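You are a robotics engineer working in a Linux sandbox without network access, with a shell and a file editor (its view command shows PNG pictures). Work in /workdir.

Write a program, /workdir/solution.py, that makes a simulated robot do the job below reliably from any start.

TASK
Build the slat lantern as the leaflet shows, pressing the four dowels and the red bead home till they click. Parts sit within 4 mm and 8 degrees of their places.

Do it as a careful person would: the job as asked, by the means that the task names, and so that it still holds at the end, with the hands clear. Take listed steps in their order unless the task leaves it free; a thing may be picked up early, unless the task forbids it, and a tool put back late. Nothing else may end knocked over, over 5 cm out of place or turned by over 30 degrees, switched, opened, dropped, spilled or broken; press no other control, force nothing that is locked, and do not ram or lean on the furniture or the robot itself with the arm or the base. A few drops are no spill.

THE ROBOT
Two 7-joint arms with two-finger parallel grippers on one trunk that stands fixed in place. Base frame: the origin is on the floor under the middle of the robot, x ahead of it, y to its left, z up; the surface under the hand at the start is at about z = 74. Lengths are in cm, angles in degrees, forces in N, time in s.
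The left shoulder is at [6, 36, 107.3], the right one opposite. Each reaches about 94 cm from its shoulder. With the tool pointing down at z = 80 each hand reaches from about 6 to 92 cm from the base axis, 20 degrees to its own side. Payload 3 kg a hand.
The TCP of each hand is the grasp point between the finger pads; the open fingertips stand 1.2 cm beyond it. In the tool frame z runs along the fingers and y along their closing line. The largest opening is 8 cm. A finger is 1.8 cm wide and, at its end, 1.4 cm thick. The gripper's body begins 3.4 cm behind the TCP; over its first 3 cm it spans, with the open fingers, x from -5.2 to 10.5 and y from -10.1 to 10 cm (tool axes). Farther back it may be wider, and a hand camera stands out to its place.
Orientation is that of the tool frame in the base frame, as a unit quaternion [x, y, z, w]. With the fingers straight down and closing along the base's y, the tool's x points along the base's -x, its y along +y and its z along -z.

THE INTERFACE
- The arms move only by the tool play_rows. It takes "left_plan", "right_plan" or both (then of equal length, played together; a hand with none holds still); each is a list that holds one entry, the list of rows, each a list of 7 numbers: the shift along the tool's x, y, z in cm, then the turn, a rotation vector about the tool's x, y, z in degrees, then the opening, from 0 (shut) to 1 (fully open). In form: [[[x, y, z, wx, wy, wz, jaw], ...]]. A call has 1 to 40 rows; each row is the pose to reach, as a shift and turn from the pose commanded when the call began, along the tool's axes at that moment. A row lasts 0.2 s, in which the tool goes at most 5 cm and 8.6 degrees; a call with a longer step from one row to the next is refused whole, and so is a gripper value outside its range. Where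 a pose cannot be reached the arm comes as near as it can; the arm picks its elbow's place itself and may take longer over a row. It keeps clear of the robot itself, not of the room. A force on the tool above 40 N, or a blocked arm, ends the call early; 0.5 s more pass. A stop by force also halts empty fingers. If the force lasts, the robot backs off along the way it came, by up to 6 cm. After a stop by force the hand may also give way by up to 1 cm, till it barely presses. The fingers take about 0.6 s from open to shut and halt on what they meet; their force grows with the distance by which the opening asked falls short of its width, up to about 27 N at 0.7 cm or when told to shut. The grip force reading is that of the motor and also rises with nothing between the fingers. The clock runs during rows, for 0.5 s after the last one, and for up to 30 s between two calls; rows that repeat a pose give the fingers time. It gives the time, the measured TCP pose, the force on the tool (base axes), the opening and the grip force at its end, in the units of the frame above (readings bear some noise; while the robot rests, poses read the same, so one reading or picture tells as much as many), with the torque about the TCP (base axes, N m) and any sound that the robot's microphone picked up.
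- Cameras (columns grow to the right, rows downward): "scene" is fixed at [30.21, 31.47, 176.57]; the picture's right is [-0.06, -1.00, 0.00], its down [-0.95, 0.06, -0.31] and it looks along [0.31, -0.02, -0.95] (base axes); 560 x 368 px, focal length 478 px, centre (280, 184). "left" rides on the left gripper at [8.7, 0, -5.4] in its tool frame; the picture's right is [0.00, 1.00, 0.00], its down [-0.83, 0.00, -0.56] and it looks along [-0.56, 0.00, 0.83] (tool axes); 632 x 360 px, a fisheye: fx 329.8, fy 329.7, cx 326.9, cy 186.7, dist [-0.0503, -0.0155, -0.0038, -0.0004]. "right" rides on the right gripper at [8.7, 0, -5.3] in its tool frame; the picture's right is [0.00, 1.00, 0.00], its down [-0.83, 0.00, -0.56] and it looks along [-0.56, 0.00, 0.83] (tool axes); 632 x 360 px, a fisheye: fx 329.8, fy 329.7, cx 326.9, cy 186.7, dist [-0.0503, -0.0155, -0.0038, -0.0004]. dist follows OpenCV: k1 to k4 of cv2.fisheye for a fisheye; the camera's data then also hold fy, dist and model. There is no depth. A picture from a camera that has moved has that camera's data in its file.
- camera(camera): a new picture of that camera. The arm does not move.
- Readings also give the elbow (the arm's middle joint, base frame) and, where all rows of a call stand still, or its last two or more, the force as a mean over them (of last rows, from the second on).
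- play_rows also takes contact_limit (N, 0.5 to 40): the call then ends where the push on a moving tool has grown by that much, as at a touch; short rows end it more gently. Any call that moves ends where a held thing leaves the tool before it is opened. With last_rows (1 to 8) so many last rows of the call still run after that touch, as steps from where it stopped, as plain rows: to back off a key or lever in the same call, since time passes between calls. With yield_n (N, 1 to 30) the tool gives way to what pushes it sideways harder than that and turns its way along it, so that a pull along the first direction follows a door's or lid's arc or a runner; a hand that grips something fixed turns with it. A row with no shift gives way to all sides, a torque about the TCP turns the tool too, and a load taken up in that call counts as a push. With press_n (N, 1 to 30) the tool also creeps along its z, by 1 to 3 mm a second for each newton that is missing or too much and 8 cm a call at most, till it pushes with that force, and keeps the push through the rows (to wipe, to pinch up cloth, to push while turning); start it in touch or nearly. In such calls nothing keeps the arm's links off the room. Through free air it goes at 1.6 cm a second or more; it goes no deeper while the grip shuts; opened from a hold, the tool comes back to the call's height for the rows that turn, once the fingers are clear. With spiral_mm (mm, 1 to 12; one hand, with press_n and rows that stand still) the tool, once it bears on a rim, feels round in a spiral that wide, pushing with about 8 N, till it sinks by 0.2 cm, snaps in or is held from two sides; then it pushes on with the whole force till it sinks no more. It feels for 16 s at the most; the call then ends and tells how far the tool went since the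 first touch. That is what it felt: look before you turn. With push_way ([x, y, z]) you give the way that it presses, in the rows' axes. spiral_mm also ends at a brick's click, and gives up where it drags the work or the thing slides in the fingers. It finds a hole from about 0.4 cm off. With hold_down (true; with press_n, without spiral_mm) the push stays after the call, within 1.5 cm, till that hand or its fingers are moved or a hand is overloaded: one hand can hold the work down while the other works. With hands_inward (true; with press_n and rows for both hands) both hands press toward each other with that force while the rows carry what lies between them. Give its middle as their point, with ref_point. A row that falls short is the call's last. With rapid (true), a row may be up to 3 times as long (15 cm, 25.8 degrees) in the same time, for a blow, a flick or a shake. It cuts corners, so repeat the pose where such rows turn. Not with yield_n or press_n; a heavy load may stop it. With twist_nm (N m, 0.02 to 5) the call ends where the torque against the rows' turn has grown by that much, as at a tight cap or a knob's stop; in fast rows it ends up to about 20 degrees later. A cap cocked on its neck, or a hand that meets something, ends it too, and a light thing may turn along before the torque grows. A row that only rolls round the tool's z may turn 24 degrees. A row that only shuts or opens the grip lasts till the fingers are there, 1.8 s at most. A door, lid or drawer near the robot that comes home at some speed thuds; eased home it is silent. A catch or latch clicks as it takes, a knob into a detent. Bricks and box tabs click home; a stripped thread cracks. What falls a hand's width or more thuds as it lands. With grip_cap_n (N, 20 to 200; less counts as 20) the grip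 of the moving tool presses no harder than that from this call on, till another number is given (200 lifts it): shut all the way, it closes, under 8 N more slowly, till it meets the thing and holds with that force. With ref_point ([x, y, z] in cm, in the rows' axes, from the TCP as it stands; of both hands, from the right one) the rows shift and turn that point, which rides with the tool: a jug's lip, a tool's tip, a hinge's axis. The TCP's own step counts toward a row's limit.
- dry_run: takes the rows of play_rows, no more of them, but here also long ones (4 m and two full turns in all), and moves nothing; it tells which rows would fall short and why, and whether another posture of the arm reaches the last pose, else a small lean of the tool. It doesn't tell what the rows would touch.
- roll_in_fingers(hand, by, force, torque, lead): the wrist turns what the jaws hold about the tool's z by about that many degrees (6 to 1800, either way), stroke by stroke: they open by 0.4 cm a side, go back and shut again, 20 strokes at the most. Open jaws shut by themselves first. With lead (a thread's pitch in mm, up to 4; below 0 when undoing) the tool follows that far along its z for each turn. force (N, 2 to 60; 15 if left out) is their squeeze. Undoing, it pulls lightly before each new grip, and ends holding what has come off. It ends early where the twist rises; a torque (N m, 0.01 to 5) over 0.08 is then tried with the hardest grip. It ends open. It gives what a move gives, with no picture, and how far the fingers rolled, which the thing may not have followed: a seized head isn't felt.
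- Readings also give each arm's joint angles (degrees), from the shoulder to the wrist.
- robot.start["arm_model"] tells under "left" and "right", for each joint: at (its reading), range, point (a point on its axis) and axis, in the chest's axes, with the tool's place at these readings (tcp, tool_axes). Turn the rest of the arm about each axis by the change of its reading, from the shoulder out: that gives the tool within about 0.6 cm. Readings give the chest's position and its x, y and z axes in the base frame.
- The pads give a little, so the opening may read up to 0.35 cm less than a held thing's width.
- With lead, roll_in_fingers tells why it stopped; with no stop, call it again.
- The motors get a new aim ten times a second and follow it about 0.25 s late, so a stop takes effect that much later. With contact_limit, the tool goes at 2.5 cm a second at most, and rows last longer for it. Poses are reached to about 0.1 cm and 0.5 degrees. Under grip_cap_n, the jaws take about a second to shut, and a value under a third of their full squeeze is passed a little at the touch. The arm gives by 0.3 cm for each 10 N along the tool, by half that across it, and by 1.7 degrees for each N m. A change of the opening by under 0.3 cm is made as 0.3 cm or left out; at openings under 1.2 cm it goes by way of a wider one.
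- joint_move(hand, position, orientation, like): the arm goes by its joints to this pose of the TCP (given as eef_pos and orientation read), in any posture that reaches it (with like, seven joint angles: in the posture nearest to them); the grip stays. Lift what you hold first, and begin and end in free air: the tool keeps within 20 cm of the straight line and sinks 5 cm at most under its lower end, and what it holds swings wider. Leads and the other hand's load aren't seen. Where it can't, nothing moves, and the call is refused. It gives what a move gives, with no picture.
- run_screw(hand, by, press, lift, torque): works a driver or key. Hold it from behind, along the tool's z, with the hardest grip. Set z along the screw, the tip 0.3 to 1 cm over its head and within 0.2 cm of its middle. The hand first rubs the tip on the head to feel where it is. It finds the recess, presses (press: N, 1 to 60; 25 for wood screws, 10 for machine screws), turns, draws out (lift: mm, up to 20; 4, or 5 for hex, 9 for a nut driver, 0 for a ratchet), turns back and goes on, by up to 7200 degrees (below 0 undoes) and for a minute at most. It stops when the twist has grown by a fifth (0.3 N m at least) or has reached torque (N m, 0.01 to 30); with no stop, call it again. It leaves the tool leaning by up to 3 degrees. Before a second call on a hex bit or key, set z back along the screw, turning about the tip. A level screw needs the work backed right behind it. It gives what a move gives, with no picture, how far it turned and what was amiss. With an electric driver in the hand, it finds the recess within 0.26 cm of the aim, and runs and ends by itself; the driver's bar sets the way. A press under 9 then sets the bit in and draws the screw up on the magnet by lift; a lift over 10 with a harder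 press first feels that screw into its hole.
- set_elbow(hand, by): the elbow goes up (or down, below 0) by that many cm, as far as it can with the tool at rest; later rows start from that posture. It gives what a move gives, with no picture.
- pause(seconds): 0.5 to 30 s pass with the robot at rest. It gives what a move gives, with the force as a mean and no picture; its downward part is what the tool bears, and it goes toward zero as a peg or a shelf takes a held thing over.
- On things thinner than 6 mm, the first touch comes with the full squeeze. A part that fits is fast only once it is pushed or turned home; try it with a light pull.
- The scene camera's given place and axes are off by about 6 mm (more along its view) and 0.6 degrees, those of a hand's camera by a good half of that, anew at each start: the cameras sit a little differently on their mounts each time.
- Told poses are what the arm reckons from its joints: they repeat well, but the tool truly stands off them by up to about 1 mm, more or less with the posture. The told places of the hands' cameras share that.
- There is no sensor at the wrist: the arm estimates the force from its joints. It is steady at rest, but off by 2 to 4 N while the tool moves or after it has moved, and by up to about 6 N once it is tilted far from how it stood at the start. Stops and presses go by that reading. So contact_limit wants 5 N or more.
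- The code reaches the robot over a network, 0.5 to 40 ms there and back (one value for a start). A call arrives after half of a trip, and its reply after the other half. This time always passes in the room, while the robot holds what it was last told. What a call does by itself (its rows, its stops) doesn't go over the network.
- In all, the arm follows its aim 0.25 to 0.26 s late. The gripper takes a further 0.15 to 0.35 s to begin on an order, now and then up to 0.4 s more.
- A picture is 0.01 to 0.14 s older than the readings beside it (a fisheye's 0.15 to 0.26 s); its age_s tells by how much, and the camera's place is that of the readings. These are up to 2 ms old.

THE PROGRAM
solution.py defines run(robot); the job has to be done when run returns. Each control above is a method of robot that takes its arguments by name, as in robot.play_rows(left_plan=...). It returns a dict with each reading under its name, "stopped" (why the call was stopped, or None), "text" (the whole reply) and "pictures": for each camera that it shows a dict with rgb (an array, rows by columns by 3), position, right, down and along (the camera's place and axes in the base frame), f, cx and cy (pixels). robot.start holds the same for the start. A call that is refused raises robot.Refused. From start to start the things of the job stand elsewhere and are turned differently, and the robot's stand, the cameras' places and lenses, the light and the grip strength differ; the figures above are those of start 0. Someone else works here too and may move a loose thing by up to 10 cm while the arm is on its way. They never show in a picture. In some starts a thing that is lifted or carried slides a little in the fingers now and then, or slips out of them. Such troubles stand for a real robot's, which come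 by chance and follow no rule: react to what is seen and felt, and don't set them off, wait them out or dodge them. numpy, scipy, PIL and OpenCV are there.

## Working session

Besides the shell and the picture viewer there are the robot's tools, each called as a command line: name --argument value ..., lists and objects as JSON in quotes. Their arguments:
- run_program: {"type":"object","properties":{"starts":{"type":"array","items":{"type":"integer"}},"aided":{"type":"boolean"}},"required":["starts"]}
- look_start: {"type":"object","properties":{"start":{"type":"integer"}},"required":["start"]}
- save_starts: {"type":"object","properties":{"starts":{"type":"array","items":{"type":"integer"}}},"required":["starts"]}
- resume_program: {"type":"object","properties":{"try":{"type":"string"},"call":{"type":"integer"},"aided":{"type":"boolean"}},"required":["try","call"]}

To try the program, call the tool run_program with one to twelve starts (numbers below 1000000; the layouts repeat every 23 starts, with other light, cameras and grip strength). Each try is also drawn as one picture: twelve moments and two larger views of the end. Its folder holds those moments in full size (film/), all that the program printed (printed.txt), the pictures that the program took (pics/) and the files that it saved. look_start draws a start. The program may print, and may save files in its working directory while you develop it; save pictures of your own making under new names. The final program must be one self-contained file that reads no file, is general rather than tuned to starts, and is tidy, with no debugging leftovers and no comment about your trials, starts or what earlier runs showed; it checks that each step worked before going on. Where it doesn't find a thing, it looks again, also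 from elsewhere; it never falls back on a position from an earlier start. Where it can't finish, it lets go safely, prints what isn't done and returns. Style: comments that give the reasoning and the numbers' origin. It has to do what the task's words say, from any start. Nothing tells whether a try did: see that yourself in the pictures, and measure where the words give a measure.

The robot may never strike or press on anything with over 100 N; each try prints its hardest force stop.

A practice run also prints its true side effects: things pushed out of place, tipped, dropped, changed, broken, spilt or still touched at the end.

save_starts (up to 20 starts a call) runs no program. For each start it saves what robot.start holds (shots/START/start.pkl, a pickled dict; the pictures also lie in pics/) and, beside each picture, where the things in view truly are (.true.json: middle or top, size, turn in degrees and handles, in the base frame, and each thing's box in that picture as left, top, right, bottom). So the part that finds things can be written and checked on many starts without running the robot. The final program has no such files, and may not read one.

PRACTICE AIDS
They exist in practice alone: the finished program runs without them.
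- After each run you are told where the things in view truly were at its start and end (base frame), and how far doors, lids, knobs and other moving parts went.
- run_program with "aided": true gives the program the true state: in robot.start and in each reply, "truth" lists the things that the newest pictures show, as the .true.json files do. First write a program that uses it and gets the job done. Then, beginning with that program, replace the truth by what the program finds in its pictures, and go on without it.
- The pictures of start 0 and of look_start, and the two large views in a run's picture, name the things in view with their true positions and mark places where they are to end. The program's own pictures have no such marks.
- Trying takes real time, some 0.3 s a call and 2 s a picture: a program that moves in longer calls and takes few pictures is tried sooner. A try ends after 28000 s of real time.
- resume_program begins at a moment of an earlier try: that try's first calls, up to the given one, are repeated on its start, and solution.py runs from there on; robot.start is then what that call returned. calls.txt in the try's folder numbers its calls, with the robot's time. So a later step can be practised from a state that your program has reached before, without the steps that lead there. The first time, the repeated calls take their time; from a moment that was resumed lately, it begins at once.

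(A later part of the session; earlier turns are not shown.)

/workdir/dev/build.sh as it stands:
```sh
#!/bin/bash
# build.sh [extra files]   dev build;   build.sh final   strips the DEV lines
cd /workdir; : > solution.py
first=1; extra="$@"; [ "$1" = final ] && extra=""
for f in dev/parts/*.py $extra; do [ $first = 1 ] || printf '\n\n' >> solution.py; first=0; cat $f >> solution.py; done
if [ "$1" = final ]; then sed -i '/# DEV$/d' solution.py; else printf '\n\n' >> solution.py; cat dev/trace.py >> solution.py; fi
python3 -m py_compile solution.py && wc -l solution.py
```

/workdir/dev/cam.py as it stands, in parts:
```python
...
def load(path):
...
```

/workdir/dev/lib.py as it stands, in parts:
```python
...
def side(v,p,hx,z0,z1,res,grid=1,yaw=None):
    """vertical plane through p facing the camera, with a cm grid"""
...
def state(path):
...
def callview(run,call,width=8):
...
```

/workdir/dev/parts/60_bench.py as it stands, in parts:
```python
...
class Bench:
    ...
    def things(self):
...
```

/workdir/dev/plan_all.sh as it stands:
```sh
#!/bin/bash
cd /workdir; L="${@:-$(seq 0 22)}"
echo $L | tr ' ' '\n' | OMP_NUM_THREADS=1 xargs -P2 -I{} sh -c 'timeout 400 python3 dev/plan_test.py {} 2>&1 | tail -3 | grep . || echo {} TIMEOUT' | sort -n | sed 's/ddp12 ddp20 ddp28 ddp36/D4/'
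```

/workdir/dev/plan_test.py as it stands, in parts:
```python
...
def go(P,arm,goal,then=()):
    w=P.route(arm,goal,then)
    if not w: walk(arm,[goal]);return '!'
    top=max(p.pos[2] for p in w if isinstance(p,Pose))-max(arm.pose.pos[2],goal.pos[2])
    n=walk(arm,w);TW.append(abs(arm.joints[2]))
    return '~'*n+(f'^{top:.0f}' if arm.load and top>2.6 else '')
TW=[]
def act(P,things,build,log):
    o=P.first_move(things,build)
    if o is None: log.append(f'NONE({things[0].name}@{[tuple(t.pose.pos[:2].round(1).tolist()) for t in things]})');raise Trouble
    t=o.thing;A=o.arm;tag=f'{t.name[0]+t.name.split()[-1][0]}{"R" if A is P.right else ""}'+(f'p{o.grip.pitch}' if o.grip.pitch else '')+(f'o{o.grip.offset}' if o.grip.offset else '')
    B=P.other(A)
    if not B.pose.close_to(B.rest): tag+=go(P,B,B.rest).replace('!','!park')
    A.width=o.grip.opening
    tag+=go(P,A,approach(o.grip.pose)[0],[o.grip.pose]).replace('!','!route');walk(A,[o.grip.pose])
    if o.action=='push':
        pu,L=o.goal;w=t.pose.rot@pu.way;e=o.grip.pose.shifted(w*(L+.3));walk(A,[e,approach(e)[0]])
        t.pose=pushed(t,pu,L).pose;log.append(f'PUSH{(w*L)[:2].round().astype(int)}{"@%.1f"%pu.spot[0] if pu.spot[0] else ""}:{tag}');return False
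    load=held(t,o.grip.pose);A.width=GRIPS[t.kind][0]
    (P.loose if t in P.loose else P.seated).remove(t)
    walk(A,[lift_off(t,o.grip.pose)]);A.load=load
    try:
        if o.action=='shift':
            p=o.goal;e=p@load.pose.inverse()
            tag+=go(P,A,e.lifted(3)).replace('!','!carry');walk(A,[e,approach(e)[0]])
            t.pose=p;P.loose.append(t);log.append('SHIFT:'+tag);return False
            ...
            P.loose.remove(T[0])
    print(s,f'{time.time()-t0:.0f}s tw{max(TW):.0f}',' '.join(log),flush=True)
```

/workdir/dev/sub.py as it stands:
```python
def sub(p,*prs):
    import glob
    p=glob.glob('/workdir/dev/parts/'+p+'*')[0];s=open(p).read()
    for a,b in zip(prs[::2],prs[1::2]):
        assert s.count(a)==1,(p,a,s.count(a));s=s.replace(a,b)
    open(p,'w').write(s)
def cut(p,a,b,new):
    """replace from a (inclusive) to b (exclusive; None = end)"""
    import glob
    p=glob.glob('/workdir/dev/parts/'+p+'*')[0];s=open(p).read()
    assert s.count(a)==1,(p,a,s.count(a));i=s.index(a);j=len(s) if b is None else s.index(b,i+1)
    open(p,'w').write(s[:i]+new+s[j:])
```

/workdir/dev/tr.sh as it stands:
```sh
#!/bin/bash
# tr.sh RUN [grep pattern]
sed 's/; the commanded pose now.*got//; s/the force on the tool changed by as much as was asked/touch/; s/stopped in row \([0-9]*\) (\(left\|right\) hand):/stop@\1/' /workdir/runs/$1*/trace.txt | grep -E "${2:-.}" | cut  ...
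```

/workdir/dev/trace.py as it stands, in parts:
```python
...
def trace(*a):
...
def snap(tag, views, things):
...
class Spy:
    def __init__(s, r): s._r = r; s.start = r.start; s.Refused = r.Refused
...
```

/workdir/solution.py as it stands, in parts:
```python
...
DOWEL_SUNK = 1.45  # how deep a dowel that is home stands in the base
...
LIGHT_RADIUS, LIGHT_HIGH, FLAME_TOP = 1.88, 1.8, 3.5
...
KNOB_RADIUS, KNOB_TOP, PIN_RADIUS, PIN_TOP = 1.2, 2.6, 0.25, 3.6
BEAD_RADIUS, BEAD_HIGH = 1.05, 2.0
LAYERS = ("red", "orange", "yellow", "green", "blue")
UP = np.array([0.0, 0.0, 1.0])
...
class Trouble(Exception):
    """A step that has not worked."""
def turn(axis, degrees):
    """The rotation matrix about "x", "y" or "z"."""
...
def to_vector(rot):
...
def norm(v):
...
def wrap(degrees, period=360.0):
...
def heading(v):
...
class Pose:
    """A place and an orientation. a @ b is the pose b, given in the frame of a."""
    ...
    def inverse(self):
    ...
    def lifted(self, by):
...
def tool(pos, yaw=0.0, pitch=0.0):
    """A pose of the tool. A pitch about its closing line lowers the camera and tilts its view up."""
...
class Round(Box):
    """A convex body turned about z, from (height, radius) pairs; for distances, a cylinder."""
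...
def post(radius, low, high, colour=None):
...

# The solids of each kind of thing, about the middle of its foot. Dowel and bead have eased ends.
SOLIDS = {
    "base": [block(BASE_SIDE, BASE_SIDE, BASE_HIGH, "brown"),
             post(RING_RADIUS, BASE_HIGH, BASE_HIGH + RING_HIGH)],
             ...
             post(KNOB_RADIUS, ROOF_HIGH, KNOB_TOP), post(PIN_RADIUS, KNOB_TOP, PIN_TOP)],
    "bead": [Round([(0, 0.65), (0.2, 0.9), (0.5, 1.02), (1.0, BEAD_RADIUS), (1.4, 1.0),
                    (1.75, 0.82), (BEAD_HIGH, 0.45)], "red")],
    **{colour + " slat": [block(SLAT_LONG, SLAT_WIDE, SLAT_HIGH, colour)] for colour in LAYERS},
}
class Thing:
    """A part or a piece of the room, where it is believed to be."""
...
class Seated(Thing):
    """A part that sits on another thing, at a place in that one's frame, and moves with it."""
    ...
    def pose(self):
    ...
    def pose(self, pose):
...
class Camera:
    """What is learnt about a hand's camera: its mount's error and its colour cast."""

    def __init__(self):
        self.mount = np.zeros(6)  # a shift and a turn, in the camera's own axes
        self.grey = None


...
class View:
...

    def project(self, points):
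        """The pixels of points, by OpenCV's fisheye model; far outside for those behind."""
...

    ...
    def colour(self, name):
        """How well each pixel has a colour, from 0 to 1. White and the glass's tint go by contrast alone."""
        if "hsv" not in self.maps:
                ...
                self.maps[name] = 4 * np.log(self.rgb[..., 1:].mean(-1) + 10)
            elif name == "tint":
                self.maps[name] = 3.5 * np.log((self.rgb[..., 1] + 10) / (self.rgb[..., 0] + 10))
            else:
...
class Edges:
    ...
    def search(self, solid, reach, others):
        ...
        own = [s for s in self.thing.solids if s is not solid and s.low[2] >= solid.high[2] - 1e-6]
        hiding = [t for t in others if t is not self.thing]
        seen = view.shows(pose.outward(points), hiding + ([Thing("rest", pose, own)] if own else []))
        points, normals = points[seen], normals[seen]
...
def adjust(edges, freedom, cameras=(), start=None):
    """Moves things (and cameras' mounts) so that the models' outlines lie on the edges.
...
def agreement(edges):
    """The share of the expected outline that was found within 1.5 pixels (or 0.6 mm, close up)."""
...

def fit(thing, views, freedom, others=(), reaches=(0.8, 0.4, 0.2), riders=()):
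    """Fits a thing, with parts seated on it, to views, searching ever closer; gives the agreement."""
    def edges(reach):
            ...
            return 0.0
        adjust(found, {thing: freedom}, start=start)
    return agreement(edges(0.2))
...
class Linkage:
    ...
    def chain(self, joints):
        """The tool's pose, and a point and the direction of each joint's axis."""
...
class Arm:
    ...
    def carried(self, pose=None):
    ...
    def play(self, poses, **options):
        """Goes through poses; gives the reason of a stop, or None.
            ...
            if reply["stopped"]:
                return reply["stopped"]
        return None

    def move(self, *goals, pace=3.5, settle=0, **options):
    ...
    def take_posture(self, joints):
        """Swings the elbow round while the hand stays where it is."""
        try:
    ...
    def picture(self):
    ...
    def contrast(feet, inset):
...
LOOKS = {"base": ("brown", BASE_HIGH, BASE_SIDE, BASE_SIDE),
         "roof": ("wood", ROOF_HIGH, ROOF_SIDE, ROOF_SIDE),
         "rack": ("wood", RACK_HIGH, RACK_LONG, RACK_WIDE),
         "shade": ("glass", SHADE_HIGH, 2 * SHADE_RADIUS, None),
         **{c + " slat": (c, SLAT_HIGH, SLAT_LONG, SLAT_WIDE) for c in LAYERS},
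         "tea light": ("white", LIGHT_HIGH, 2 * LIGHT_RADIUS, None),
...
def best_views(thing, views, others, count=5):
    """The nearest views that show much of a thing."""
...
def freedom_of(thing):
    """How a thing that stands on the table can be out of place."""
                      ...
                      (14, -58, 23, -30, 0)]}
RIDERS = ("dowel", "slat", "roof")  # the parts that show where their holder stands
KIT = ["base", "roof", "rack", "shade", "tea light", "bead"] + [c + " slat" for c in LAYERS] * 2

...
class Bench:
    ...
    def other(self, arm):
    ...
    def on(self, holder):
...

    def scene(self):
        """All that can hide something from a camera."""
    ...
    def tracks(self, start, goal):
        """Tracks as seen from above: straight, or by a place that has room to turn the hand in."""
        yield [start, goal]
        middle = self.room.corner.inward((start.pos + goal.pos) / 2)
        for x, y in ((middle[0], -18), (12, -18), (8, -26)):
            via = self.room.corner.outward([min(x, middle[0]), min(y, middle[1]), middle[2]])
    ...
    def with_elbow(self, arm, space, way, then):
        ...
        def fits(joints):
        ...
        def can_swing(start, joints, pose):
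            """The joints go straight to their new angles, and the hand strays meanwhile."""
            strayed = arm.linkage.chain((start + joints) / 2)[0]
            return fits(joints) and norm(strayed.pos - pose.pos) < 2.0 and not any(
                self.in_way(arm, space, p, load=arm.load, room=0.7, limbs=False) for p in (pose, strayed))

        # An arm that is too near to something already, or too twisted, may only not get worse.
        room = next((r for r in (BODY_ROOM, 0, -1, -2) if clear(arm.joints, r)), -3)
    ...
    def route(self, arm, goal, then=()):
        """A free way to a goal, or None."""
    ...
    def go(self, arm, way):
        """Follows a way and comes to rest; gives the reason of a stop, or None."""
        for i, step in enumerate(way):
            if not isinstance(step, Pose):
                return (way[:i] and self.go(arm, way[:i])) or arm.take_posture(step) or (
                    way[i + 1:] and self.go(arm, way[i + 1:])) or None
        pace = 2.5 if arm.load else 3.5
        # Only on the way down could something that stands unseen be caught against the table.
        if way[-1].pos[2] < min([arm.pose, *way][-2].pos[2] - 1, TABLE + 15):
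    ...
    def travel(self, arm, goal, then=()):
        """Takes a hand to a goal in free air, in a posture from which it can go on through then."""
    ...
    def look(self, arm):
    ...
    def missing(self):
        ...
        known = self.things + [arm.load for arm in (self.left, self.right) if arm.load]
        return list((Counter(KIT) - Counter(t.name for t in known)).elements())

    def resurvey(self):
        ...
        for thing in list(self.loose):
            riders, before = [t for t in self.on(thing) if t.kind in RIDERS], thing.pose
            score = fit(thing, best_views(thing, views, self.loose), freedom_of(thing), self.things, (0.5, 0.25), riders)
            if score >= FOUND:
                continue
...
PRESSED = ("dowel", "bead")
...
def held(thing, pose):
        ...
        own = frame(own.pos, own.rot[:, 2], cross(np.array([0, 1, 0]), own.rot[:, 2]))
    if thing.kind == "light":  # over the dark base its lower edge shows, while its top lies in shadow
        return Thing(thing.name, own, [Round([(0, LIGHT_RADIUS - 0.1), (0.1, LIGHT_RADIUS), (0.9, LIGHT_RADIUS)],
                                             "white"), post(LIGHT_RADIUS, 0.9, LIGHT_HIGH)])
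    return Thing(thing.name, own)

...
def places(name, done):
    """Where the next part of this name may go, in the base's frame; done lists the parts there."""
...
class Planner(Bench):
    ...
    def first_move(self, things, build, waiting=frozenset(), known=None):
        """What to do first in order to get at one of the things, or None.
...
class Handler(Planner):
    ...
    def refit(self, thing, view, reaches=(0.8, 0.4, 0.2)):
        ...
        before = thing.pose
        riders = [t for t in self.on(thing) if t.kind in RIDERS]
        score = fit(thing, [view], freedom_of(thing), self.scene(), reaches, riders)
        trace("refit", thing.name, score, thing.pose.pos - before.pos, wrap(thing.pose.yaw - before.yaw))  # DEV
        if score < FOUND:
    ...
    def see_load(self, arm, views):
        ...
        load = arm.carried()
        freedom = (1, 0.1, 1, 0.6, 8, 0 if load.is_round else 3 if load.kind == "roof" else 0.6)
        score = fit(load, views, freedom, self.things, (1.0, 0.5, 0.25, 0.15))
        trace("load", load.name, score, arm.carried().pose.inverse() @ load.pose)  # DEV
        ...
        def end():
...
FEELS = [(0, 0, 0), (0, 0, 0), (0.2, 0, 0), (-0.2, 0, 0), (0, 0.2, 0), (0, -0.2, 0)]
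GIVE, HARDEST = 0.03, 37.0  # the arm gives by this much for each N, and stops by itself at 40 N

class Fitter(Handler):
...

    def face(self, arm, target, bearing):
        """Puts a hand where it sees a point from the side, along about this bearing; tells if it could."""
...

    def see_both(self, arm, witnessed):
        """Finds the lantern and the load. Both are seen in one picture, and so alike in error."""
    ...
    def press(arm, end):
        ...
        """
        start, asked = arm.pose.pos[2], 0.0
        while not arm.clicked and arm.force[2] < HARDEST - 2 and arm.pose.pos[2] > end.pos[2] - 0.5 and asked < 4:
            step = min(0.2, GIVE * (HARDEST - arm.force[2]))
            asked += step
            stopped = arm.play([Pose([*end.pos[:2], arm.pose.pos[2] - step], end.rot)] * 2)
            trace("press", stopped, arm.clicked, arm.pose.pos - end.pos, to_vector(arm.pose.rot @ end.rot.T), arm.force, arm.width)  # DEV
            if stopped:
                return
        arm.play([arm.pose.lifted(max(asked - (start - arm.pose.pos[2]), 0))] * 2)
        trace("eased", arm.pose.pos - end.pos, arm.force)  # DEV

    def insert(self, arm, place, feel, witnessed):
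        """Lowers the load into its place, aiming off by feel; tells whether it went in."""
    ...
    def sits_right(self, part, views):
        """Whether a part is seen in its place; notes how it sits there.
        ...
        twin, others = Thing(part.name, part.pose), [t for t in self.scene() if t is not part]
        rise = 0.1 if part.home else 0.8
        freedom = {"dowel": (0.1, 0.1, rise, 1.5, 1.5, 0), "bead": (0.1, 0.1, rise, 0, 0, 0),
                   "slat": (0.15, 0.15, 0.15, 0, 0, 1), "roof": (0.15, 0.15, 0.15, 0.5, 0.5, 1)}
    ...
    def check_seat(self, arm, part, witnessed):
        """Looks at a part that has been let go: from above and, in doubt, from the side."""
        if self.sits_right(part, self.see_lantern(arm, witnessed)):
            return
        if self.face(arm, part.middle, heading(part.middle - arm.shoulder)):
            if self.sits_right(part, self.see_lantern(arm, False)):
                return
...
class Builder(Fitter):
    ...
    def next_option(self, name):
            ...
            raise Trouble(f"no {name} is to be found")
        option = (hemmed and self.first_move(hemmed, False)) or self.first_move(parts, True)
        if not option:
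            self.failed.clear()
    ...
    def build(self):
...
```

View /workdir/v/a.png

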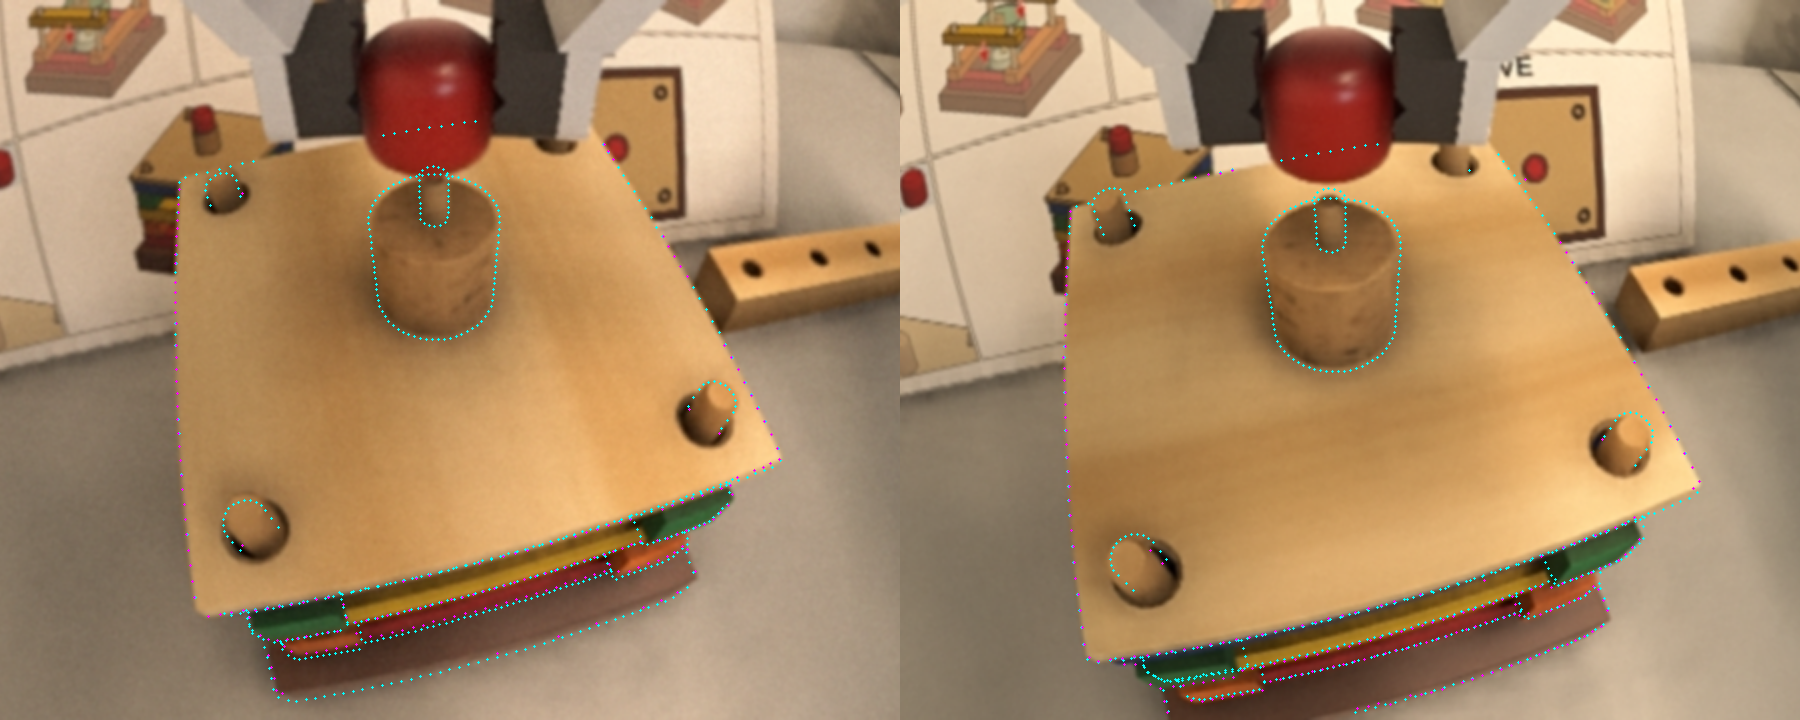

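```bash
cd /workdir && cat > /tmp/ed.py <<'EOF'
import sys; sys.path.insert(0,'/workdir/dev')
from sub import *
sub('10','BEAD_RADIUS, BEAD_HIGH = 1.05, 2.0','BEAD_RADIUS, BEAD_HIGH = 1.0, 2.1')
cut('20','''    "bead": [Round(''','''    **{colour''','''    "bead": [Round(BEAD_FOOT + [(1.65, BEAD_RADIUS), (1.87, 0.93), (2.03, 0.72), (BEAD_HIGH, 0.45)], "red")],
    "hole": [post(0.41, -0.19, -0.18, "black")],  # in the base, under its chamfer
''')
sub('20','''# The solids of each kind of thing, about the middle of its foot. Dowel and bead have eased ends.
''','''# The solids of each kind of thing, about the middle of its foot. Dowel and bead have eased ends.
BEAD_FOOT = [(0, 0.58), (0.05, 0.79), (0.2, 0.94), (0.4, BEAD_RADIUS)]
''')
sub('30','''        """How well each pixel has a colour, from 0 to 1. White and the glass's tint go by contrast alone."""''',
'''        """How well each pixel has a colour, from 0 to 1. White, black and the glass's tint go by contrast."""''',
'''            elif name == "tint":''','''            elif name == "black":
                self.maps[name] = -np.log(self.rgb.mean(-1) + 10)
            elif name == "tint":''',
'''        hiding = [t for t in others if t is not self.thing]
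''','''        hiding = [t for t in others if t is not self.thing and (self.thing.kind, t.kind) != ("hole", "base")]
''',
'''def fit(thing, views, freedom, others=(), reaches=(0.8, 0.4, 0.2), riders=()):
    """Fits a thing, with parts seated on it, to views, searching ever closer; gives the agreement."""''',
'''def fit(thing, views, freedom, others=(), reaches=(0.8, 0.4, 0.2), riders=(), cameras=()):
    """Fits a thing, with what rides on it, to views, searching ever closer; gives the agreement."""''',
'adjust(found, {thing: freedom}, start=start)','adjust(found, {thing: freedom}, cameras, start)',
'''    def project(self, points):''','''    def detach(self):
        """Gives the view a camera of its own, whose mount may be fitted to this one picture."""
        self.told, self.camera = self.pose, Camera(self.camera.grey)
        return self

    def project(self, points):''',
'''    def __init__(self):
        self.mount = np.zeros(6)  # a shift and a turn, in the camera's own axes
        self.grey = None''','''    def __init__(self, grey=None):
        self.mount = np.zeros(6)  # a shift and a turn, in the camera's own axes
        self.grey = grey''')
sub('60','''    def scene(self):''','''    def riders(self, holder):
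        """What shows, besides its outline, where a thing stands: the parts on it, and open holes."""
        parts = [t for t in self.on(holder) if t.kind in ("dowel", "slat", "roof")]
        holes = places("dowel", parts) if holder.kind == "base" else []
        return parts + [Seated("hole", holder, place.lifted(DOWEL_SUNK)) for place in holes]

    def scene(self):''',
'''RIDERS = ("dowel", "slat", "roof")  # the parts that show where their holder stands
''','',
'''            riders, before = [t for t in self.on(thing) if t.kind in RIDERS], thing.pose
            score = fit(thing, best_views(thing, views, self.loose), freedom_of(thing), self.things, (0.5, 0.25), riders)
''','''            before, seen_in = thing.pose, best_views(thing, views, self.loose)
            score = fit(thing, seen_in, freedom_of(thing), self.things, (0.5, 0.25), self.riders(thing))
''',
'''        return list((Counter(KIT) - Counter(t.name for t in known)).elements())''',
'''        return list((Counter(KIT + ["dowel"] * 4) - Counter(t.name for t in known)).elements())''',
'''        yield [start, goal]
''','''        yield [start, goal]
        yield [start, Pose(start.pos, goal.rot), goal]
''',
'''        """Tracks as seen from above: straight, or by a place that has room to turn the hand in."""''',
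'''        """Tracks as seen from above: straight, with the turn first, or by a place with room to turn in."""''',
'''            """The joints go straight to their new angles, and the hand strays meanwhile."""
            strayed = arm.linkage.chain((start + joints) / 2)[0]
            return fits(joints) and norm''','''            """The joints go straight to their new angles, and the hand strays meanwhile.

            With the wrist or the shoulder stretched out, the arm doesn't take the posture asked.
            """
            strayed, bent = arm.linkage.chain((start + joints) / 2)[0], joints[5] > 3 and abs(joints[1]) > 6
            return bent and fits(joints) and norm''',
'''        """Follows a way and comes to rest; gives the reason of a stop, or None."""
        for i, step in enumerate(way):
            if not isinstance(step, Pose):
                return (way[:i] and self.go(arm, way[:i])) or arm.take_posture(step) or (
                    way[i + 1:] and self.go(arm, way[i + 1:])) or None
''','''        """Follows a way and comes to rest; gives the reason of a stop, or None."""
        if not way:
            return None
        for i, step in enumerate(way):
            if not isinstance(step, Pose):
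                return self.go(arm, way[:i]) or arm.take_posture(step) or self.go(arm, way[i + 1:])
''')
sub('40','''        """Swings the elbow round while the hand stays where it is."""''','''        """Swings the elbow round while the hand stays where it is; gives the reason of a failure, or None."""''',
'''        return reply["stopped"]

    def set_fingers''','''        return reply["stopped"] or ("the elbow hasn't come round" if abs(self.joints - joints).max() > 6 else None)

    def set_fingers''')
cut('70','''    if thing.kind == "light":  # over''','''    return Thing(thing.name, own)''','''    # Of these two only the lower part is looked for: their tops lie in the hand's shadow.
    foot = {"light": [(0, LIGHT_RADIUS - 0.1), (0.1, LIGHT_RADIUS)], "bead": BEAD_FOOT}.get(thing.kind)
    if foot:
        radius, high = foot[-1][1], {"light": LIGHT_HIGH, "bead": BEAD_HIGH}[thing.kind]
        lower = Round(foot + [(high / 2, radius)], LOOKS[thing.name][0])
        return Thing(thing.name, own, [lower, post(radius, high / 2, high)])
''')
sub('80','''        riders = [t for t in self.on(thing) if t.kind in RIDERS]
        score = fit(thing, [view], freedom_of(thing), self.scene(), reaches, riders)
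''','''        score = fit(thing, [view], freedom_of(thing), self.scene(), reaches, self.riders(thing))
''','''        freedom = (1, 0.1, 1, 0.6, 8, 0 if load.is_round else 3 if load.kind == "roof" else 0.6)
''','''        freedom = {"slat": (1, 0.1, 1, 0.6, 8, 0.6), "roof": (1, 0.1, 1, 0.6, 8, 3),
                   "bead": (0.3, 0.1, 0.3, 0, 0.5, 0)}.get(load.kind, (1, 0.1, 1, 0.6, 8, 0))
''')
cut('85','    def face(self','    def see_both(','''    def face(self, arm, target, bearings):
        """Puts a hand where it sees a point from the side, along one of the bearings; tells if it could."""
        for bearing, far, high in itertools.product(bearings, (24, 29, 19), (9.5, 14)):
            spot = tool(target + UP * high - far * turn("z", bearing)[:, 0], bearing, 14)
            if self.route(arm, spot):
                if not arm.load:
                    arm.set_fingers(8)
                self.travel(arm, spot)
                return True
        return False

    def post_witness(self, arm):
        """Has the other hand look along the closing line, to see what the hand's own camera can't.

        The bead hardly stands out of the fingers, so it is seen from a slant.
        """
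        witness, bearing = self.other(arm), heading(arm.pose.rot[:, 1])
        bearing += 180 * (np.sin(np.radians(bearing)) * witness.sign > 0)
        swerves = (-40, 40, -55, 55, -25, 25) if arm.load.kind == "bead" else (0, -20, 20, -35, 35)
        return self.face(witness, arm.carried().middle, bearing + np.array(swerves))

    def see_lantern(self, arm, witnessed):
        """Finds the lantern in the hand's view and the witness's; gives these views.

        The witness's view is tied to the lantern, so that the errors of both cameras drop out. Close
        up, much of the outline is wood against wood, so that less of it has to be found.
        """
        views = [self.look(arm), self.look(self.other(arm)).detach()] if witnessed else [self.look(arm)]
        base, before = self.base, self.base.pose
        score = fit(base, views, (0.3, 0.3, 0, 0, 0, 2), self.scene(), (0.6, 0.3, 0.2), self.riders(base),
                    [view.camera for view in views[1:]])
        trace("lantern", score, base.pose.pos - before.pos, wrap(base.pose.yaw - before.yaw), views[-1].camera.mount if witnessed else "")  # DEV
        if score < 0.33:
            snap("nobase", views, [self.base, *self.on(self.base)])  # DEV
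            base.pose = before
            raise Trouble("the base isn't where it was")
        return views

''')
cut('85','        start, asked = arm.pose.pos[2], 0.0','    def insert(','''        asked = arm.pose
        while not arm.clicked and arm.force[2] < HARDEST - 2 and min(arm.pose.pos[2], asked.pos[2] + 3) > end.pos[2] - 0.5:
            step = Pose([*end.pos[:2], arm.pose.pos[2] - min(0.25, GIVE * (HARDEST - arm.force[2]))], end.rot)
            asked = asked @ arm.pose.inverse() @ step
            stopped = arm.play([step] * 2)
            trace("press", stopped, arm.clicked, arm.pose.pos - end.pos, to_vector(arm.pose.rot @ end.rot.T), arm.force, arm.width)  # DEV
            if stopped:
                return
        arm.play([arm.pose @ asked.inverse() @ arm.pose] * 2)
        trace("eased", arm.pose.pos - end.pos, arm.force)  # DEV

''')
sub('85','GIVE, HARDEST = 0.03, 37.0  # the arm gives by this much for each N, and stops by itself at 40 N',
'GIVE, HARDEST = 0.06, 37.0  # far out, the arm gives by this much for each N; it stops by itself at 40 N',
'''        rise = 0.1 if part.home else 0.8
''','''        rise = 0 if part.home else 0.8
''',
'''        """Looks at a part that has been let go: from above and, in doubt, from the side."""
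        if self.sits_right(part, self.see_lantern(arm, witnessed)):
            return
        if self.face(arm, part.middle, heading(part.middle - arm.shoulder)):
''','''        """Looks at a part that has been let go: from above and, in doubt, from the side."""
        if self.sits_right(part, self.see_lantern(arm, witnessed)) or part.kind in PRESSED and part.home:
            return
        if self.face(arm, part.middle, heading(part.middle - arm.shoulder) + np.array([0, -20, 20])):
''')
sub('90','''        option = (hemmed and self.first_move(hemmed, False)) or self.first_move(parts, True)
''','''        # The farthest dowel takes the most slanting grip, which suits the farthest hole.
        first = sorted(parts, key=lambda t: -norm(t.pose.pos - self.left.shoulder))[:name == "dowel"]
        option = self.first_move(hemmed, False) or self.first_move(first, True) or self.first_move(parts, True)
''')
EOF
python3 /tmp/ed.py && cat > dev/exp/r.py <<'EOF'
EOF
cat > dev/resume.sh <<'EOF'
#!/bin/bash
# resume.sh RUN CALL [extra files]: builds a solution that restores the state saved at that call
cd /workdir; r=$1; c=$2; shift 2
dev/build.sh "$@" && printf '\nRESUME = "/workdir/runs/%s/state%04d.pkl"\n' $r $c >> solution.py; ls runs/$r/state$(printf %04d $c).pkl
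EOF
chmod +x dev/resume.sh; dev/resume.sh 020_start5 413; grep -n "RIDERS\|register" dev/parts/*; grep -n "^def keep" -A8 dev/trace.py | head -12
```

```text
2175 solution.py
runs/020_start5/state0413.pkl
22:def keep(b):
23-    _pickle.dump(dict(calls=_calls[0], mounts=[(a.camera.mount, a.camera.grey, a.jaw) for a in (b.left, b.right)], room=(b.room.corner.pos, b.room.foot.pos),
24-        loose=[(t.name, t.pose.pos, t.pose.rot) for t in b.loose], seated=[(t.name, t.holder.name, t.place.pos, t.place.rot) for t in b.seated]), open(f"state{_calls[0]:04d}.pkl", "wb"))
25-def restore(b, path):
26-    d = _pickle.load(open(path, "rb")); _calls[0] = d["calls"]
27-    for a, (m, g, j) in zip((b.left, b.right), d["mounts"]): a.camera.mount, a.camera.grey, a.jaw = m, g, j
28-    b.room = Room(Pose(d["room"][0]), Pose(d["room"][1]))
29-    b.loose = [Thing(n, Pose(p, r)) for n, p, r in d["loose"]]
30-    b.seated = [Seated(n, b.named(h)[0], Pose(p, r)) for n, h, p, r in d["seated"]]
```

resume_program --try "020_start5" --call 413

```text
start 5: the program ran to its end; ended at 926 s after 25 calls; force stops 0; side effects: none; picture: runs/021_start5/film.png
truly, at the start (base frame, cm): lantern base middle [71.9, 15.3, 75.5], turned -93.0 degrees; battery tea light middle [72.5, -8.5, 75.7], turned 139.0 degrees; cut bottle shade middle [70.9, 0.8, 77.3], turned -78.0 degrees; red slat middle [61.5, 42.5, 74.7], turned 0.0 degrees; red slat middle [78.9, 48.3, 74.7], turned 0.0 degrees; orange slat middle [60.2, 5.1, 74.7], turned 84.0 degrees; orange slat middle [75.4, 34.0, 74.7], turned 1.0 degrees; yellow slat middle [61.7, 46.4, 74.7], turned 178.0 degrees; yellow slat middle [76.0, 37.5, 74.7], turned 0.0 degrees; green slat middle [61.2, 36.8, 74.7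], turned 0.0 degrees; green slat middle [74.8, 42.7, 74.7], turned -1.0 degrees; blue slat middle [60.9, 32.6, 74.7], turned 1.0 degrees; blue slat middle [66.7, 27.3, 74.7], turned 9.0 degrees; lantern roof middle [60.8, -14.2, 75.8], turned -163.0 degrees; dowel middle [79.5, -0.5, 79.5], turned -180.0 degrees; dowel middle [79.5, -4.5, 79.5], turned -180.0 degrees
truly, at the end (base frame, cm): lantern base middle [71.6, 15.5, 75.5], turned -94.0 degrees; cut bottle shade middle [71.8, 15.5, 79.7], turned -68.0 degrees; red slat middle [76.0, 15.2, 77.1], turned -94.0 degrees; red slat middle [67.3, 15.8, 77.1], turned -94.0 degrees; orange slat middle [71.3, 11.2, 78.6], turned 176.0 degrees; orange slat middle [71.9, 19.8, 78.6], turned -4.0 degrees; yellow slat middle [67.3, 15.8, 80.1], turned 86.0 degrees; yellow slat middle [75.9, 15.2, 80.1], turned -94.0 degrees; green slat middle [71.3, 11.1, 81.6], turned -3.0 degrees; green slat middle [71.9, 19.8, 81.6], turned -3.0 degrees; blue slat middle [75.8, 15.2, 83.1], turned -93.0 degrees; blue slat middle [67.2, 15.8, 83.1], turned 87.0 degrees; lantern roof middle [71.6, 15.4, 85.7], turned -93.0 degrees; dowel middle [75.6, 10.9, 80.2], turned -173.0 degrees; dowel middle [76.2, 19.5, 80.1], turned -166.0 degrees; dowel middle [67.0, 11.5, 80.1], turned -167.0 degrees
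open: []
```

```bash
cd /workdir && dev/tr.sh 021_start5 . 170; cd runs/021_start5; python3 - <<'EOF'
import cv2,numpy as np,glob
f=sorted(glob.glob('s*aim*'))[-1:]+sorted(glob.glob('s*sits_bead*'))
a=[cv2.imread(p) for p in f];w=max(i.shape[1] for i in a)
cv2.imwrite('/workdir/v/a.png',np.vstack([np.pad(i,((0,0),(0,w-i.shape[1]),(0,0))) for i in a]))
EOF
```

```text
[413] ===== bead : build bead left [61.01 18.11 74.  ] 12 0 3.50 (0.00,0.00,12.50 r[  -0.   -0. -105.])
[416] travel left 2 None [59.66 18.56 82.15] [ 10.3  24.9   6.2 131.8 -10.7  11.6   8. ] [ 26.3   31.41 132.49]
[417] refit bead 1.00 [-0.16  0.12  0.  ] 0.00
[418] down None [-0.04 -0.05  0.05] [ 0.7  1.9 -0.6] [ 13.1  35.5   3.1 126.6 -12.2   6.1   9.4]
[419] gripped bead 1.98 [ 0.9  1.8 -0.6] (0.28,0.00,1.84 r[  -0.  -167.9   -0.1])
[420] lifted None 1.98 [ 0.3  1.1 -1.4]
[421] travel left 10 None [71.35 15.59 90.17] [  9.4  30.3   8.4 106.1  -7.1  31.9   3.3] [ 28.49  31.09 130.51]
[423] travel right 2 None [46.65  0.48 98.87] [ 24.5   0.6  17.7 135.5  -5.4  30.3  15.3] [ 12.4  -30.31 138.81]
[425] lantern 0.73 [-0.    0.06  0.  ] 0.05 [-0.18  0.54 -0.37  0.85  0.45 -0.17]
[425] sits roof 0.79 [ 0.    0.   -0.01] (-0.00,-0.00,9.90 r[-0.2 -0.1  0.2]) top [-0.01  0.01 13.5 ]
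[425] load bead 0.95 (0.10,0.11,-0.14 r[0.  0.1 0. ])
[425] aim [-0.16  0.03  0.12] [ 0.01 -0.12  0.18] [  9.4  30.3   8.4 106.1  -7.1  31.9   3.3]
[427] lower stop@9 touch [0.01 0.06 0.35] [ 1.2  1.6 -1.5] 1.98
[428] press None False [0.   0.   0.02] [-0.03 -0.21  0.54] [-0.3  2.4  3.3] 1.98
[429] press None False [-0.02  0.    0.01] [ 0.02 -0.46 -0.27] [2.1 2.6 5.7] 1.98
[430] press None False [ 0.03  0.   -0.01] [-0.04 -0.11 -0.28] [-1.4  3.3 10. ] 1.98
[431] press None True [ 0.02 -0.01 -0.16] [ 0.11 -0.24  0.32] [ 0.   4.1 13. ] 1.98
[432] eased [ 0.   -0.01 -0.16] [0.8 2.5 1.5]
[436] lantern 0.77 [-0.03 -0.01  0.  ] -0.02 [-0.12  0.47 -0.4   0.77  0.41 -0.13]
[436] sits bead 0.93 [-0.05  0.01  0.  ] (0.01,0.05,12.50 r[  -0.   -0. -105.]) top [ 0.01  0.05 14.6 ]
```

View /workdir/v/a.png

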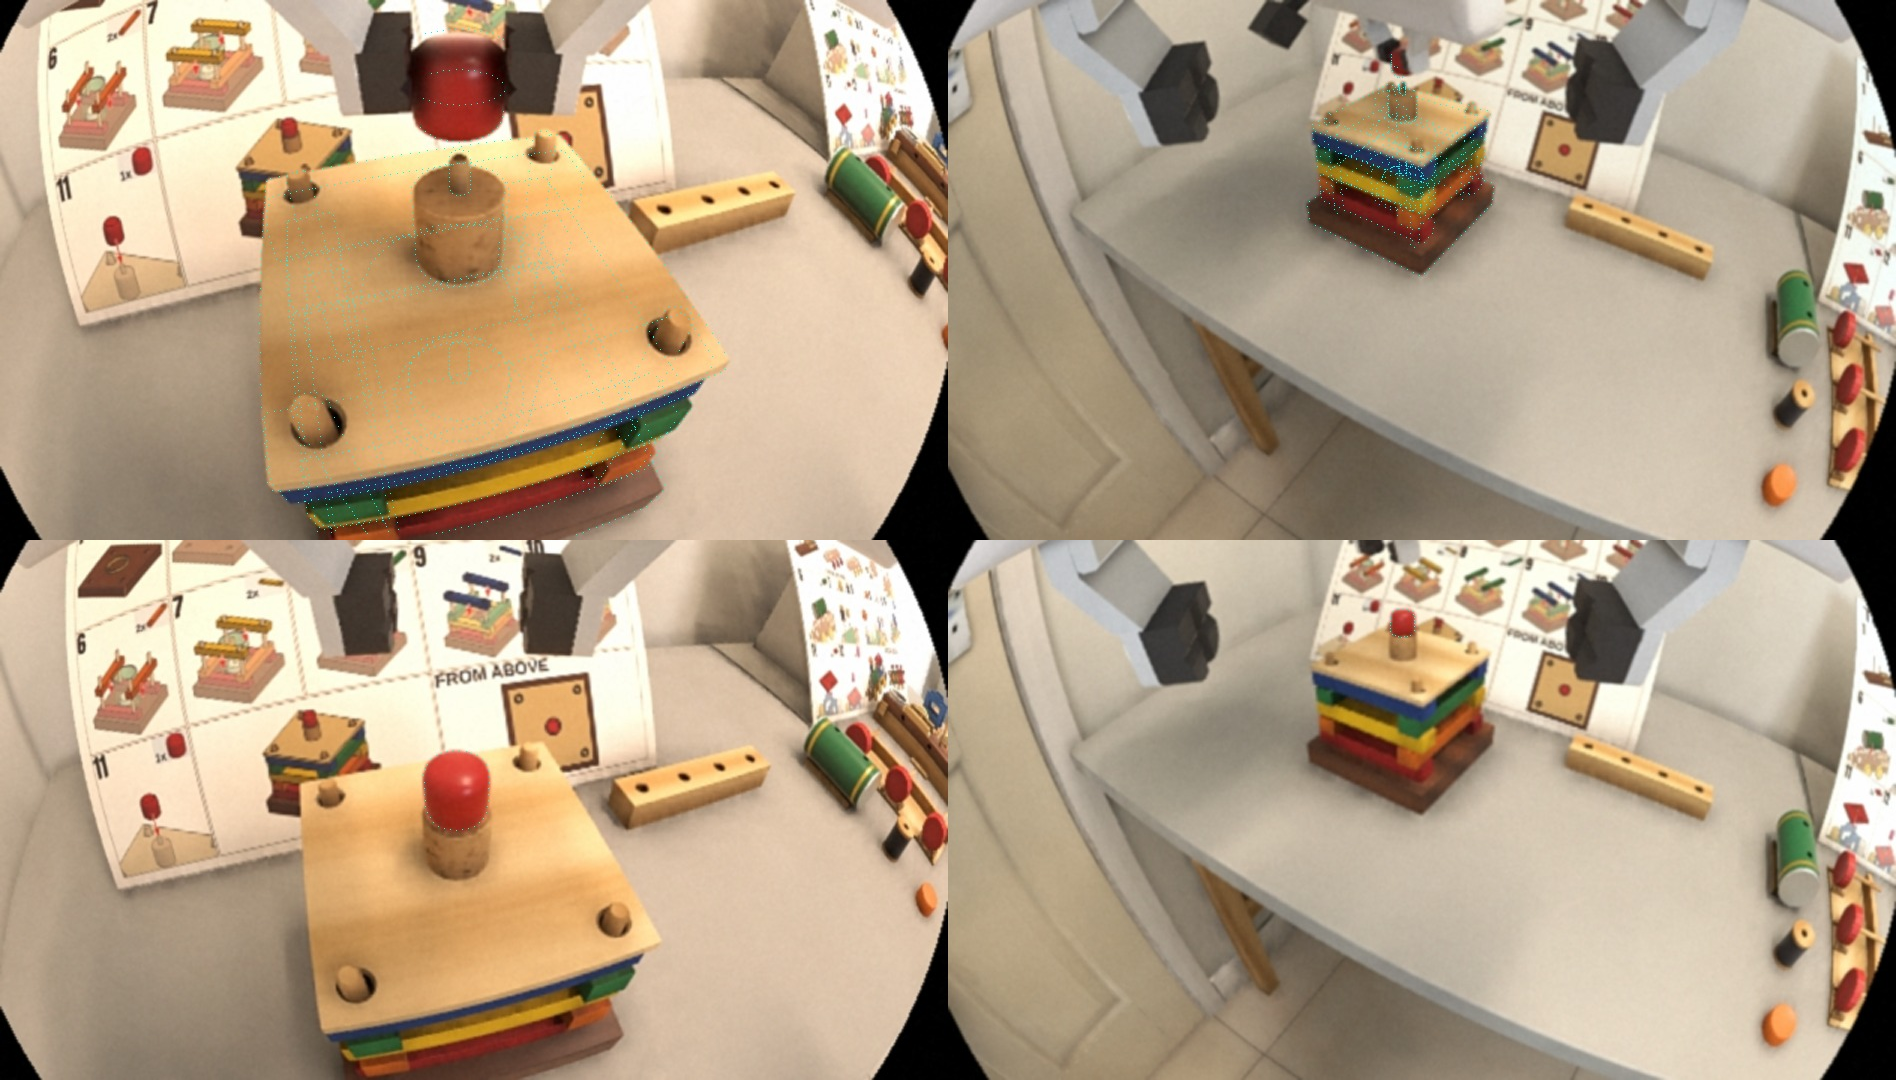

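View /workdir/runs/021_start5/film.png

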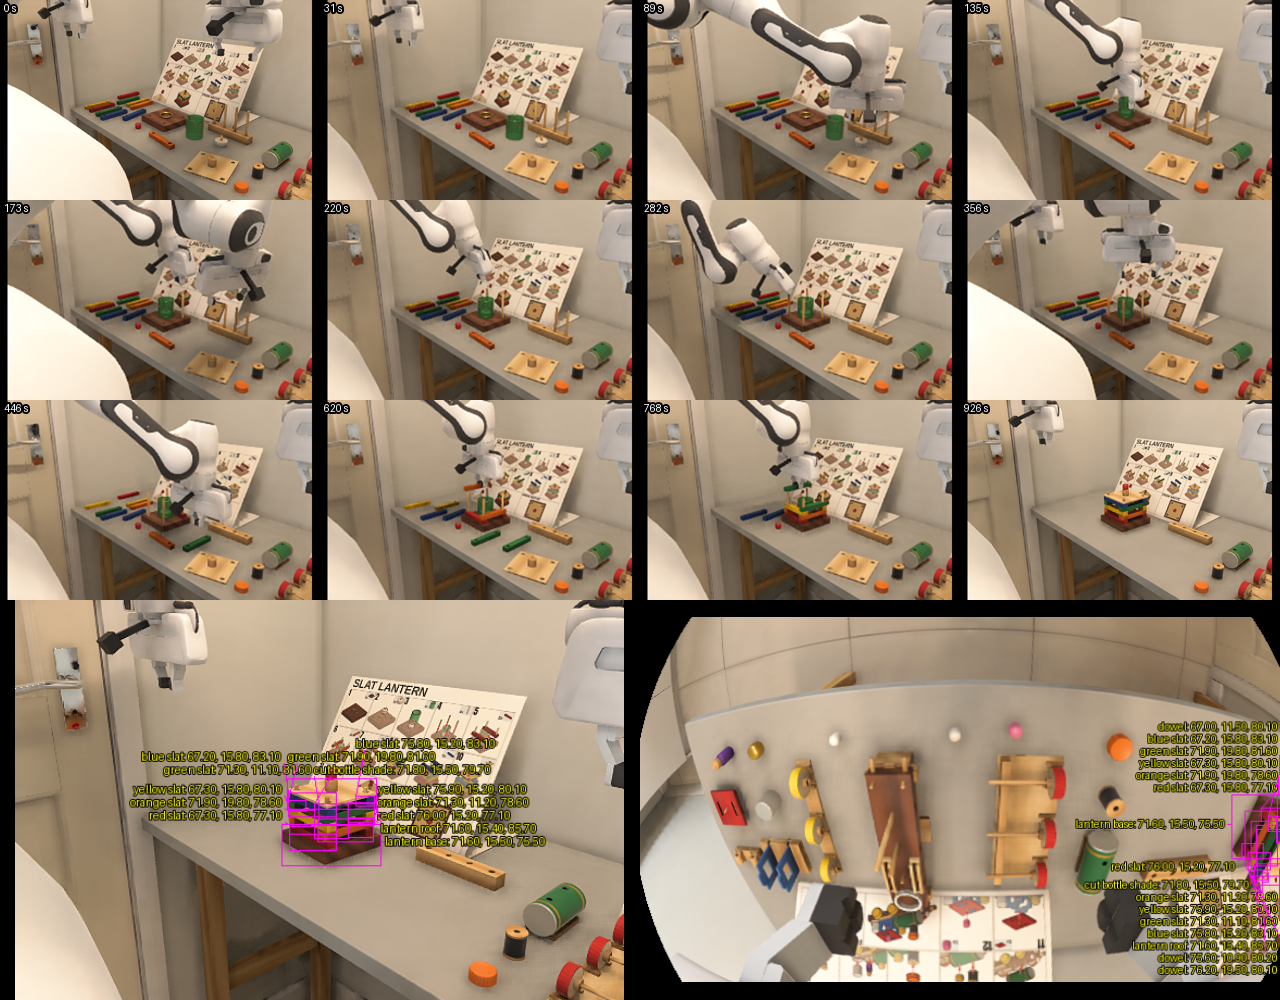

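```bash
cd /workdir && rm -rf dev/parts_v2 && cp -r dev/parts dev/parts_v2
python3 - <<'EOF'
s=open('/workdir/dev/plan_test.py').read()
s=s.replace("    o=P.first_move(things,build)\n","    o=P.first_move(sorted(things,key=lambda t:-norm(t.pose.pos-P.left.shoulder))[:things[0].name=='dowel'],build) or P.first_move(things,build)\n")
s=s.replace("TW.append(abs(arm.joints[2]))","TW.append(abs(arm.joints[2]));J6.append(arm.joints[5])").replace("TW=[]","TW=[];J6=[]").replace("tw{max(TW):.0f}","tw{max(TW):.0f} j6>{min(J6):.0f}")
open('/workdir/dev/plan_test.py','w').write(s)
EOF
dev/plan_all.sh 1 2 5 13 16 20 22 9 | cut -c1-200
```

```text
1 42s tw35 j6>2 . hem SHIFT:os hem SHIFT:bso-3 . ddp36 ddp28^7 ddp20 ddp12 . PUSH[ 0 -1]:gso180~ SHIFT:gs~ PUSH[ 0 -6]:rsp24o180 rs~ . . . PUSH[ 0 -3]:ysp8o180 ys~ . . . . .
2 30s tw34 j6>-0 tlp4 hem SHIFT:oso1 hem SHIFT:bso2 . ddp36 ddp28^9 ddp20 ddp12 . rs~ . oso-1 . PUSH[ 0 -4]:ysp16o180~ ys~ gsp4~^3 gsp-20o-1 . . .
5 59s tw35 j6>-2 tlp20^4 . ddp36 ddp28^9 ddp20 ddp12 rs~ SHIFT:gs~^9 PUSH[ 0 -6]:rsp16o180 rs~ . SHIFT:gs^9 PUSH[-6  0]@5.6:ysp16o180 oso2 . PUSH[ 0 -3]:yso180 ys~ . . . bsp-44o-1 .
9 32s tw33 j6>4 . hem SHIFT:os^4 hem SHIFT:bsp-12o-4~^6 . ddp36 ddp28^7 ddp20 ddp12 rs~ PUSH[ 0 -4]:rsp16o180 rs~ . . . ys~ . SHIFT:gsp4o4.7~^12 . . . .
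13 27s tw33 j6>-3 . hem SHIFT:bs^4 hem SHIFT:os . ddp36^8 ddp28 ddp20 ddp12 rs~ PUSH[ 0 -4]:rsp16o180 rs~ . . . PUSH[-1 -4]:ysp24o180~ ys~ . NONE(green slat@[(87.8, 45.2)]) . . .
16 29s tw33 j6>-0 . hem SHIFT:bs hem SHIFT:os^4 hem SHIFT:os . ddp36 ddp28^7 ddp20 ddp12 . PUSH[ 0 -3]:rsp8o180~ rs~ . . . PUSH[-1 -3]:ysp16o180 ys~ . gsp28o1~ bs~ . .
20 35s tw28 j6>10 . hem SHIFT:bs^4 hem SHIFT:osp-4 . ddp28 ddp20^7 ddp12 ddp4 . SHIFT:gs^4 PUSH[ 0 -3]:rso180 . . . . PUSH[-1 -4]:ysp24o180 ys~ . . . . .
22 8s tw30 j6>26 tlp12^4 hem SHIFT:bs . ddp12 ddp12^7 ddp4 . . . . NONE(orange slat@[(90.4, 54.1)])
```

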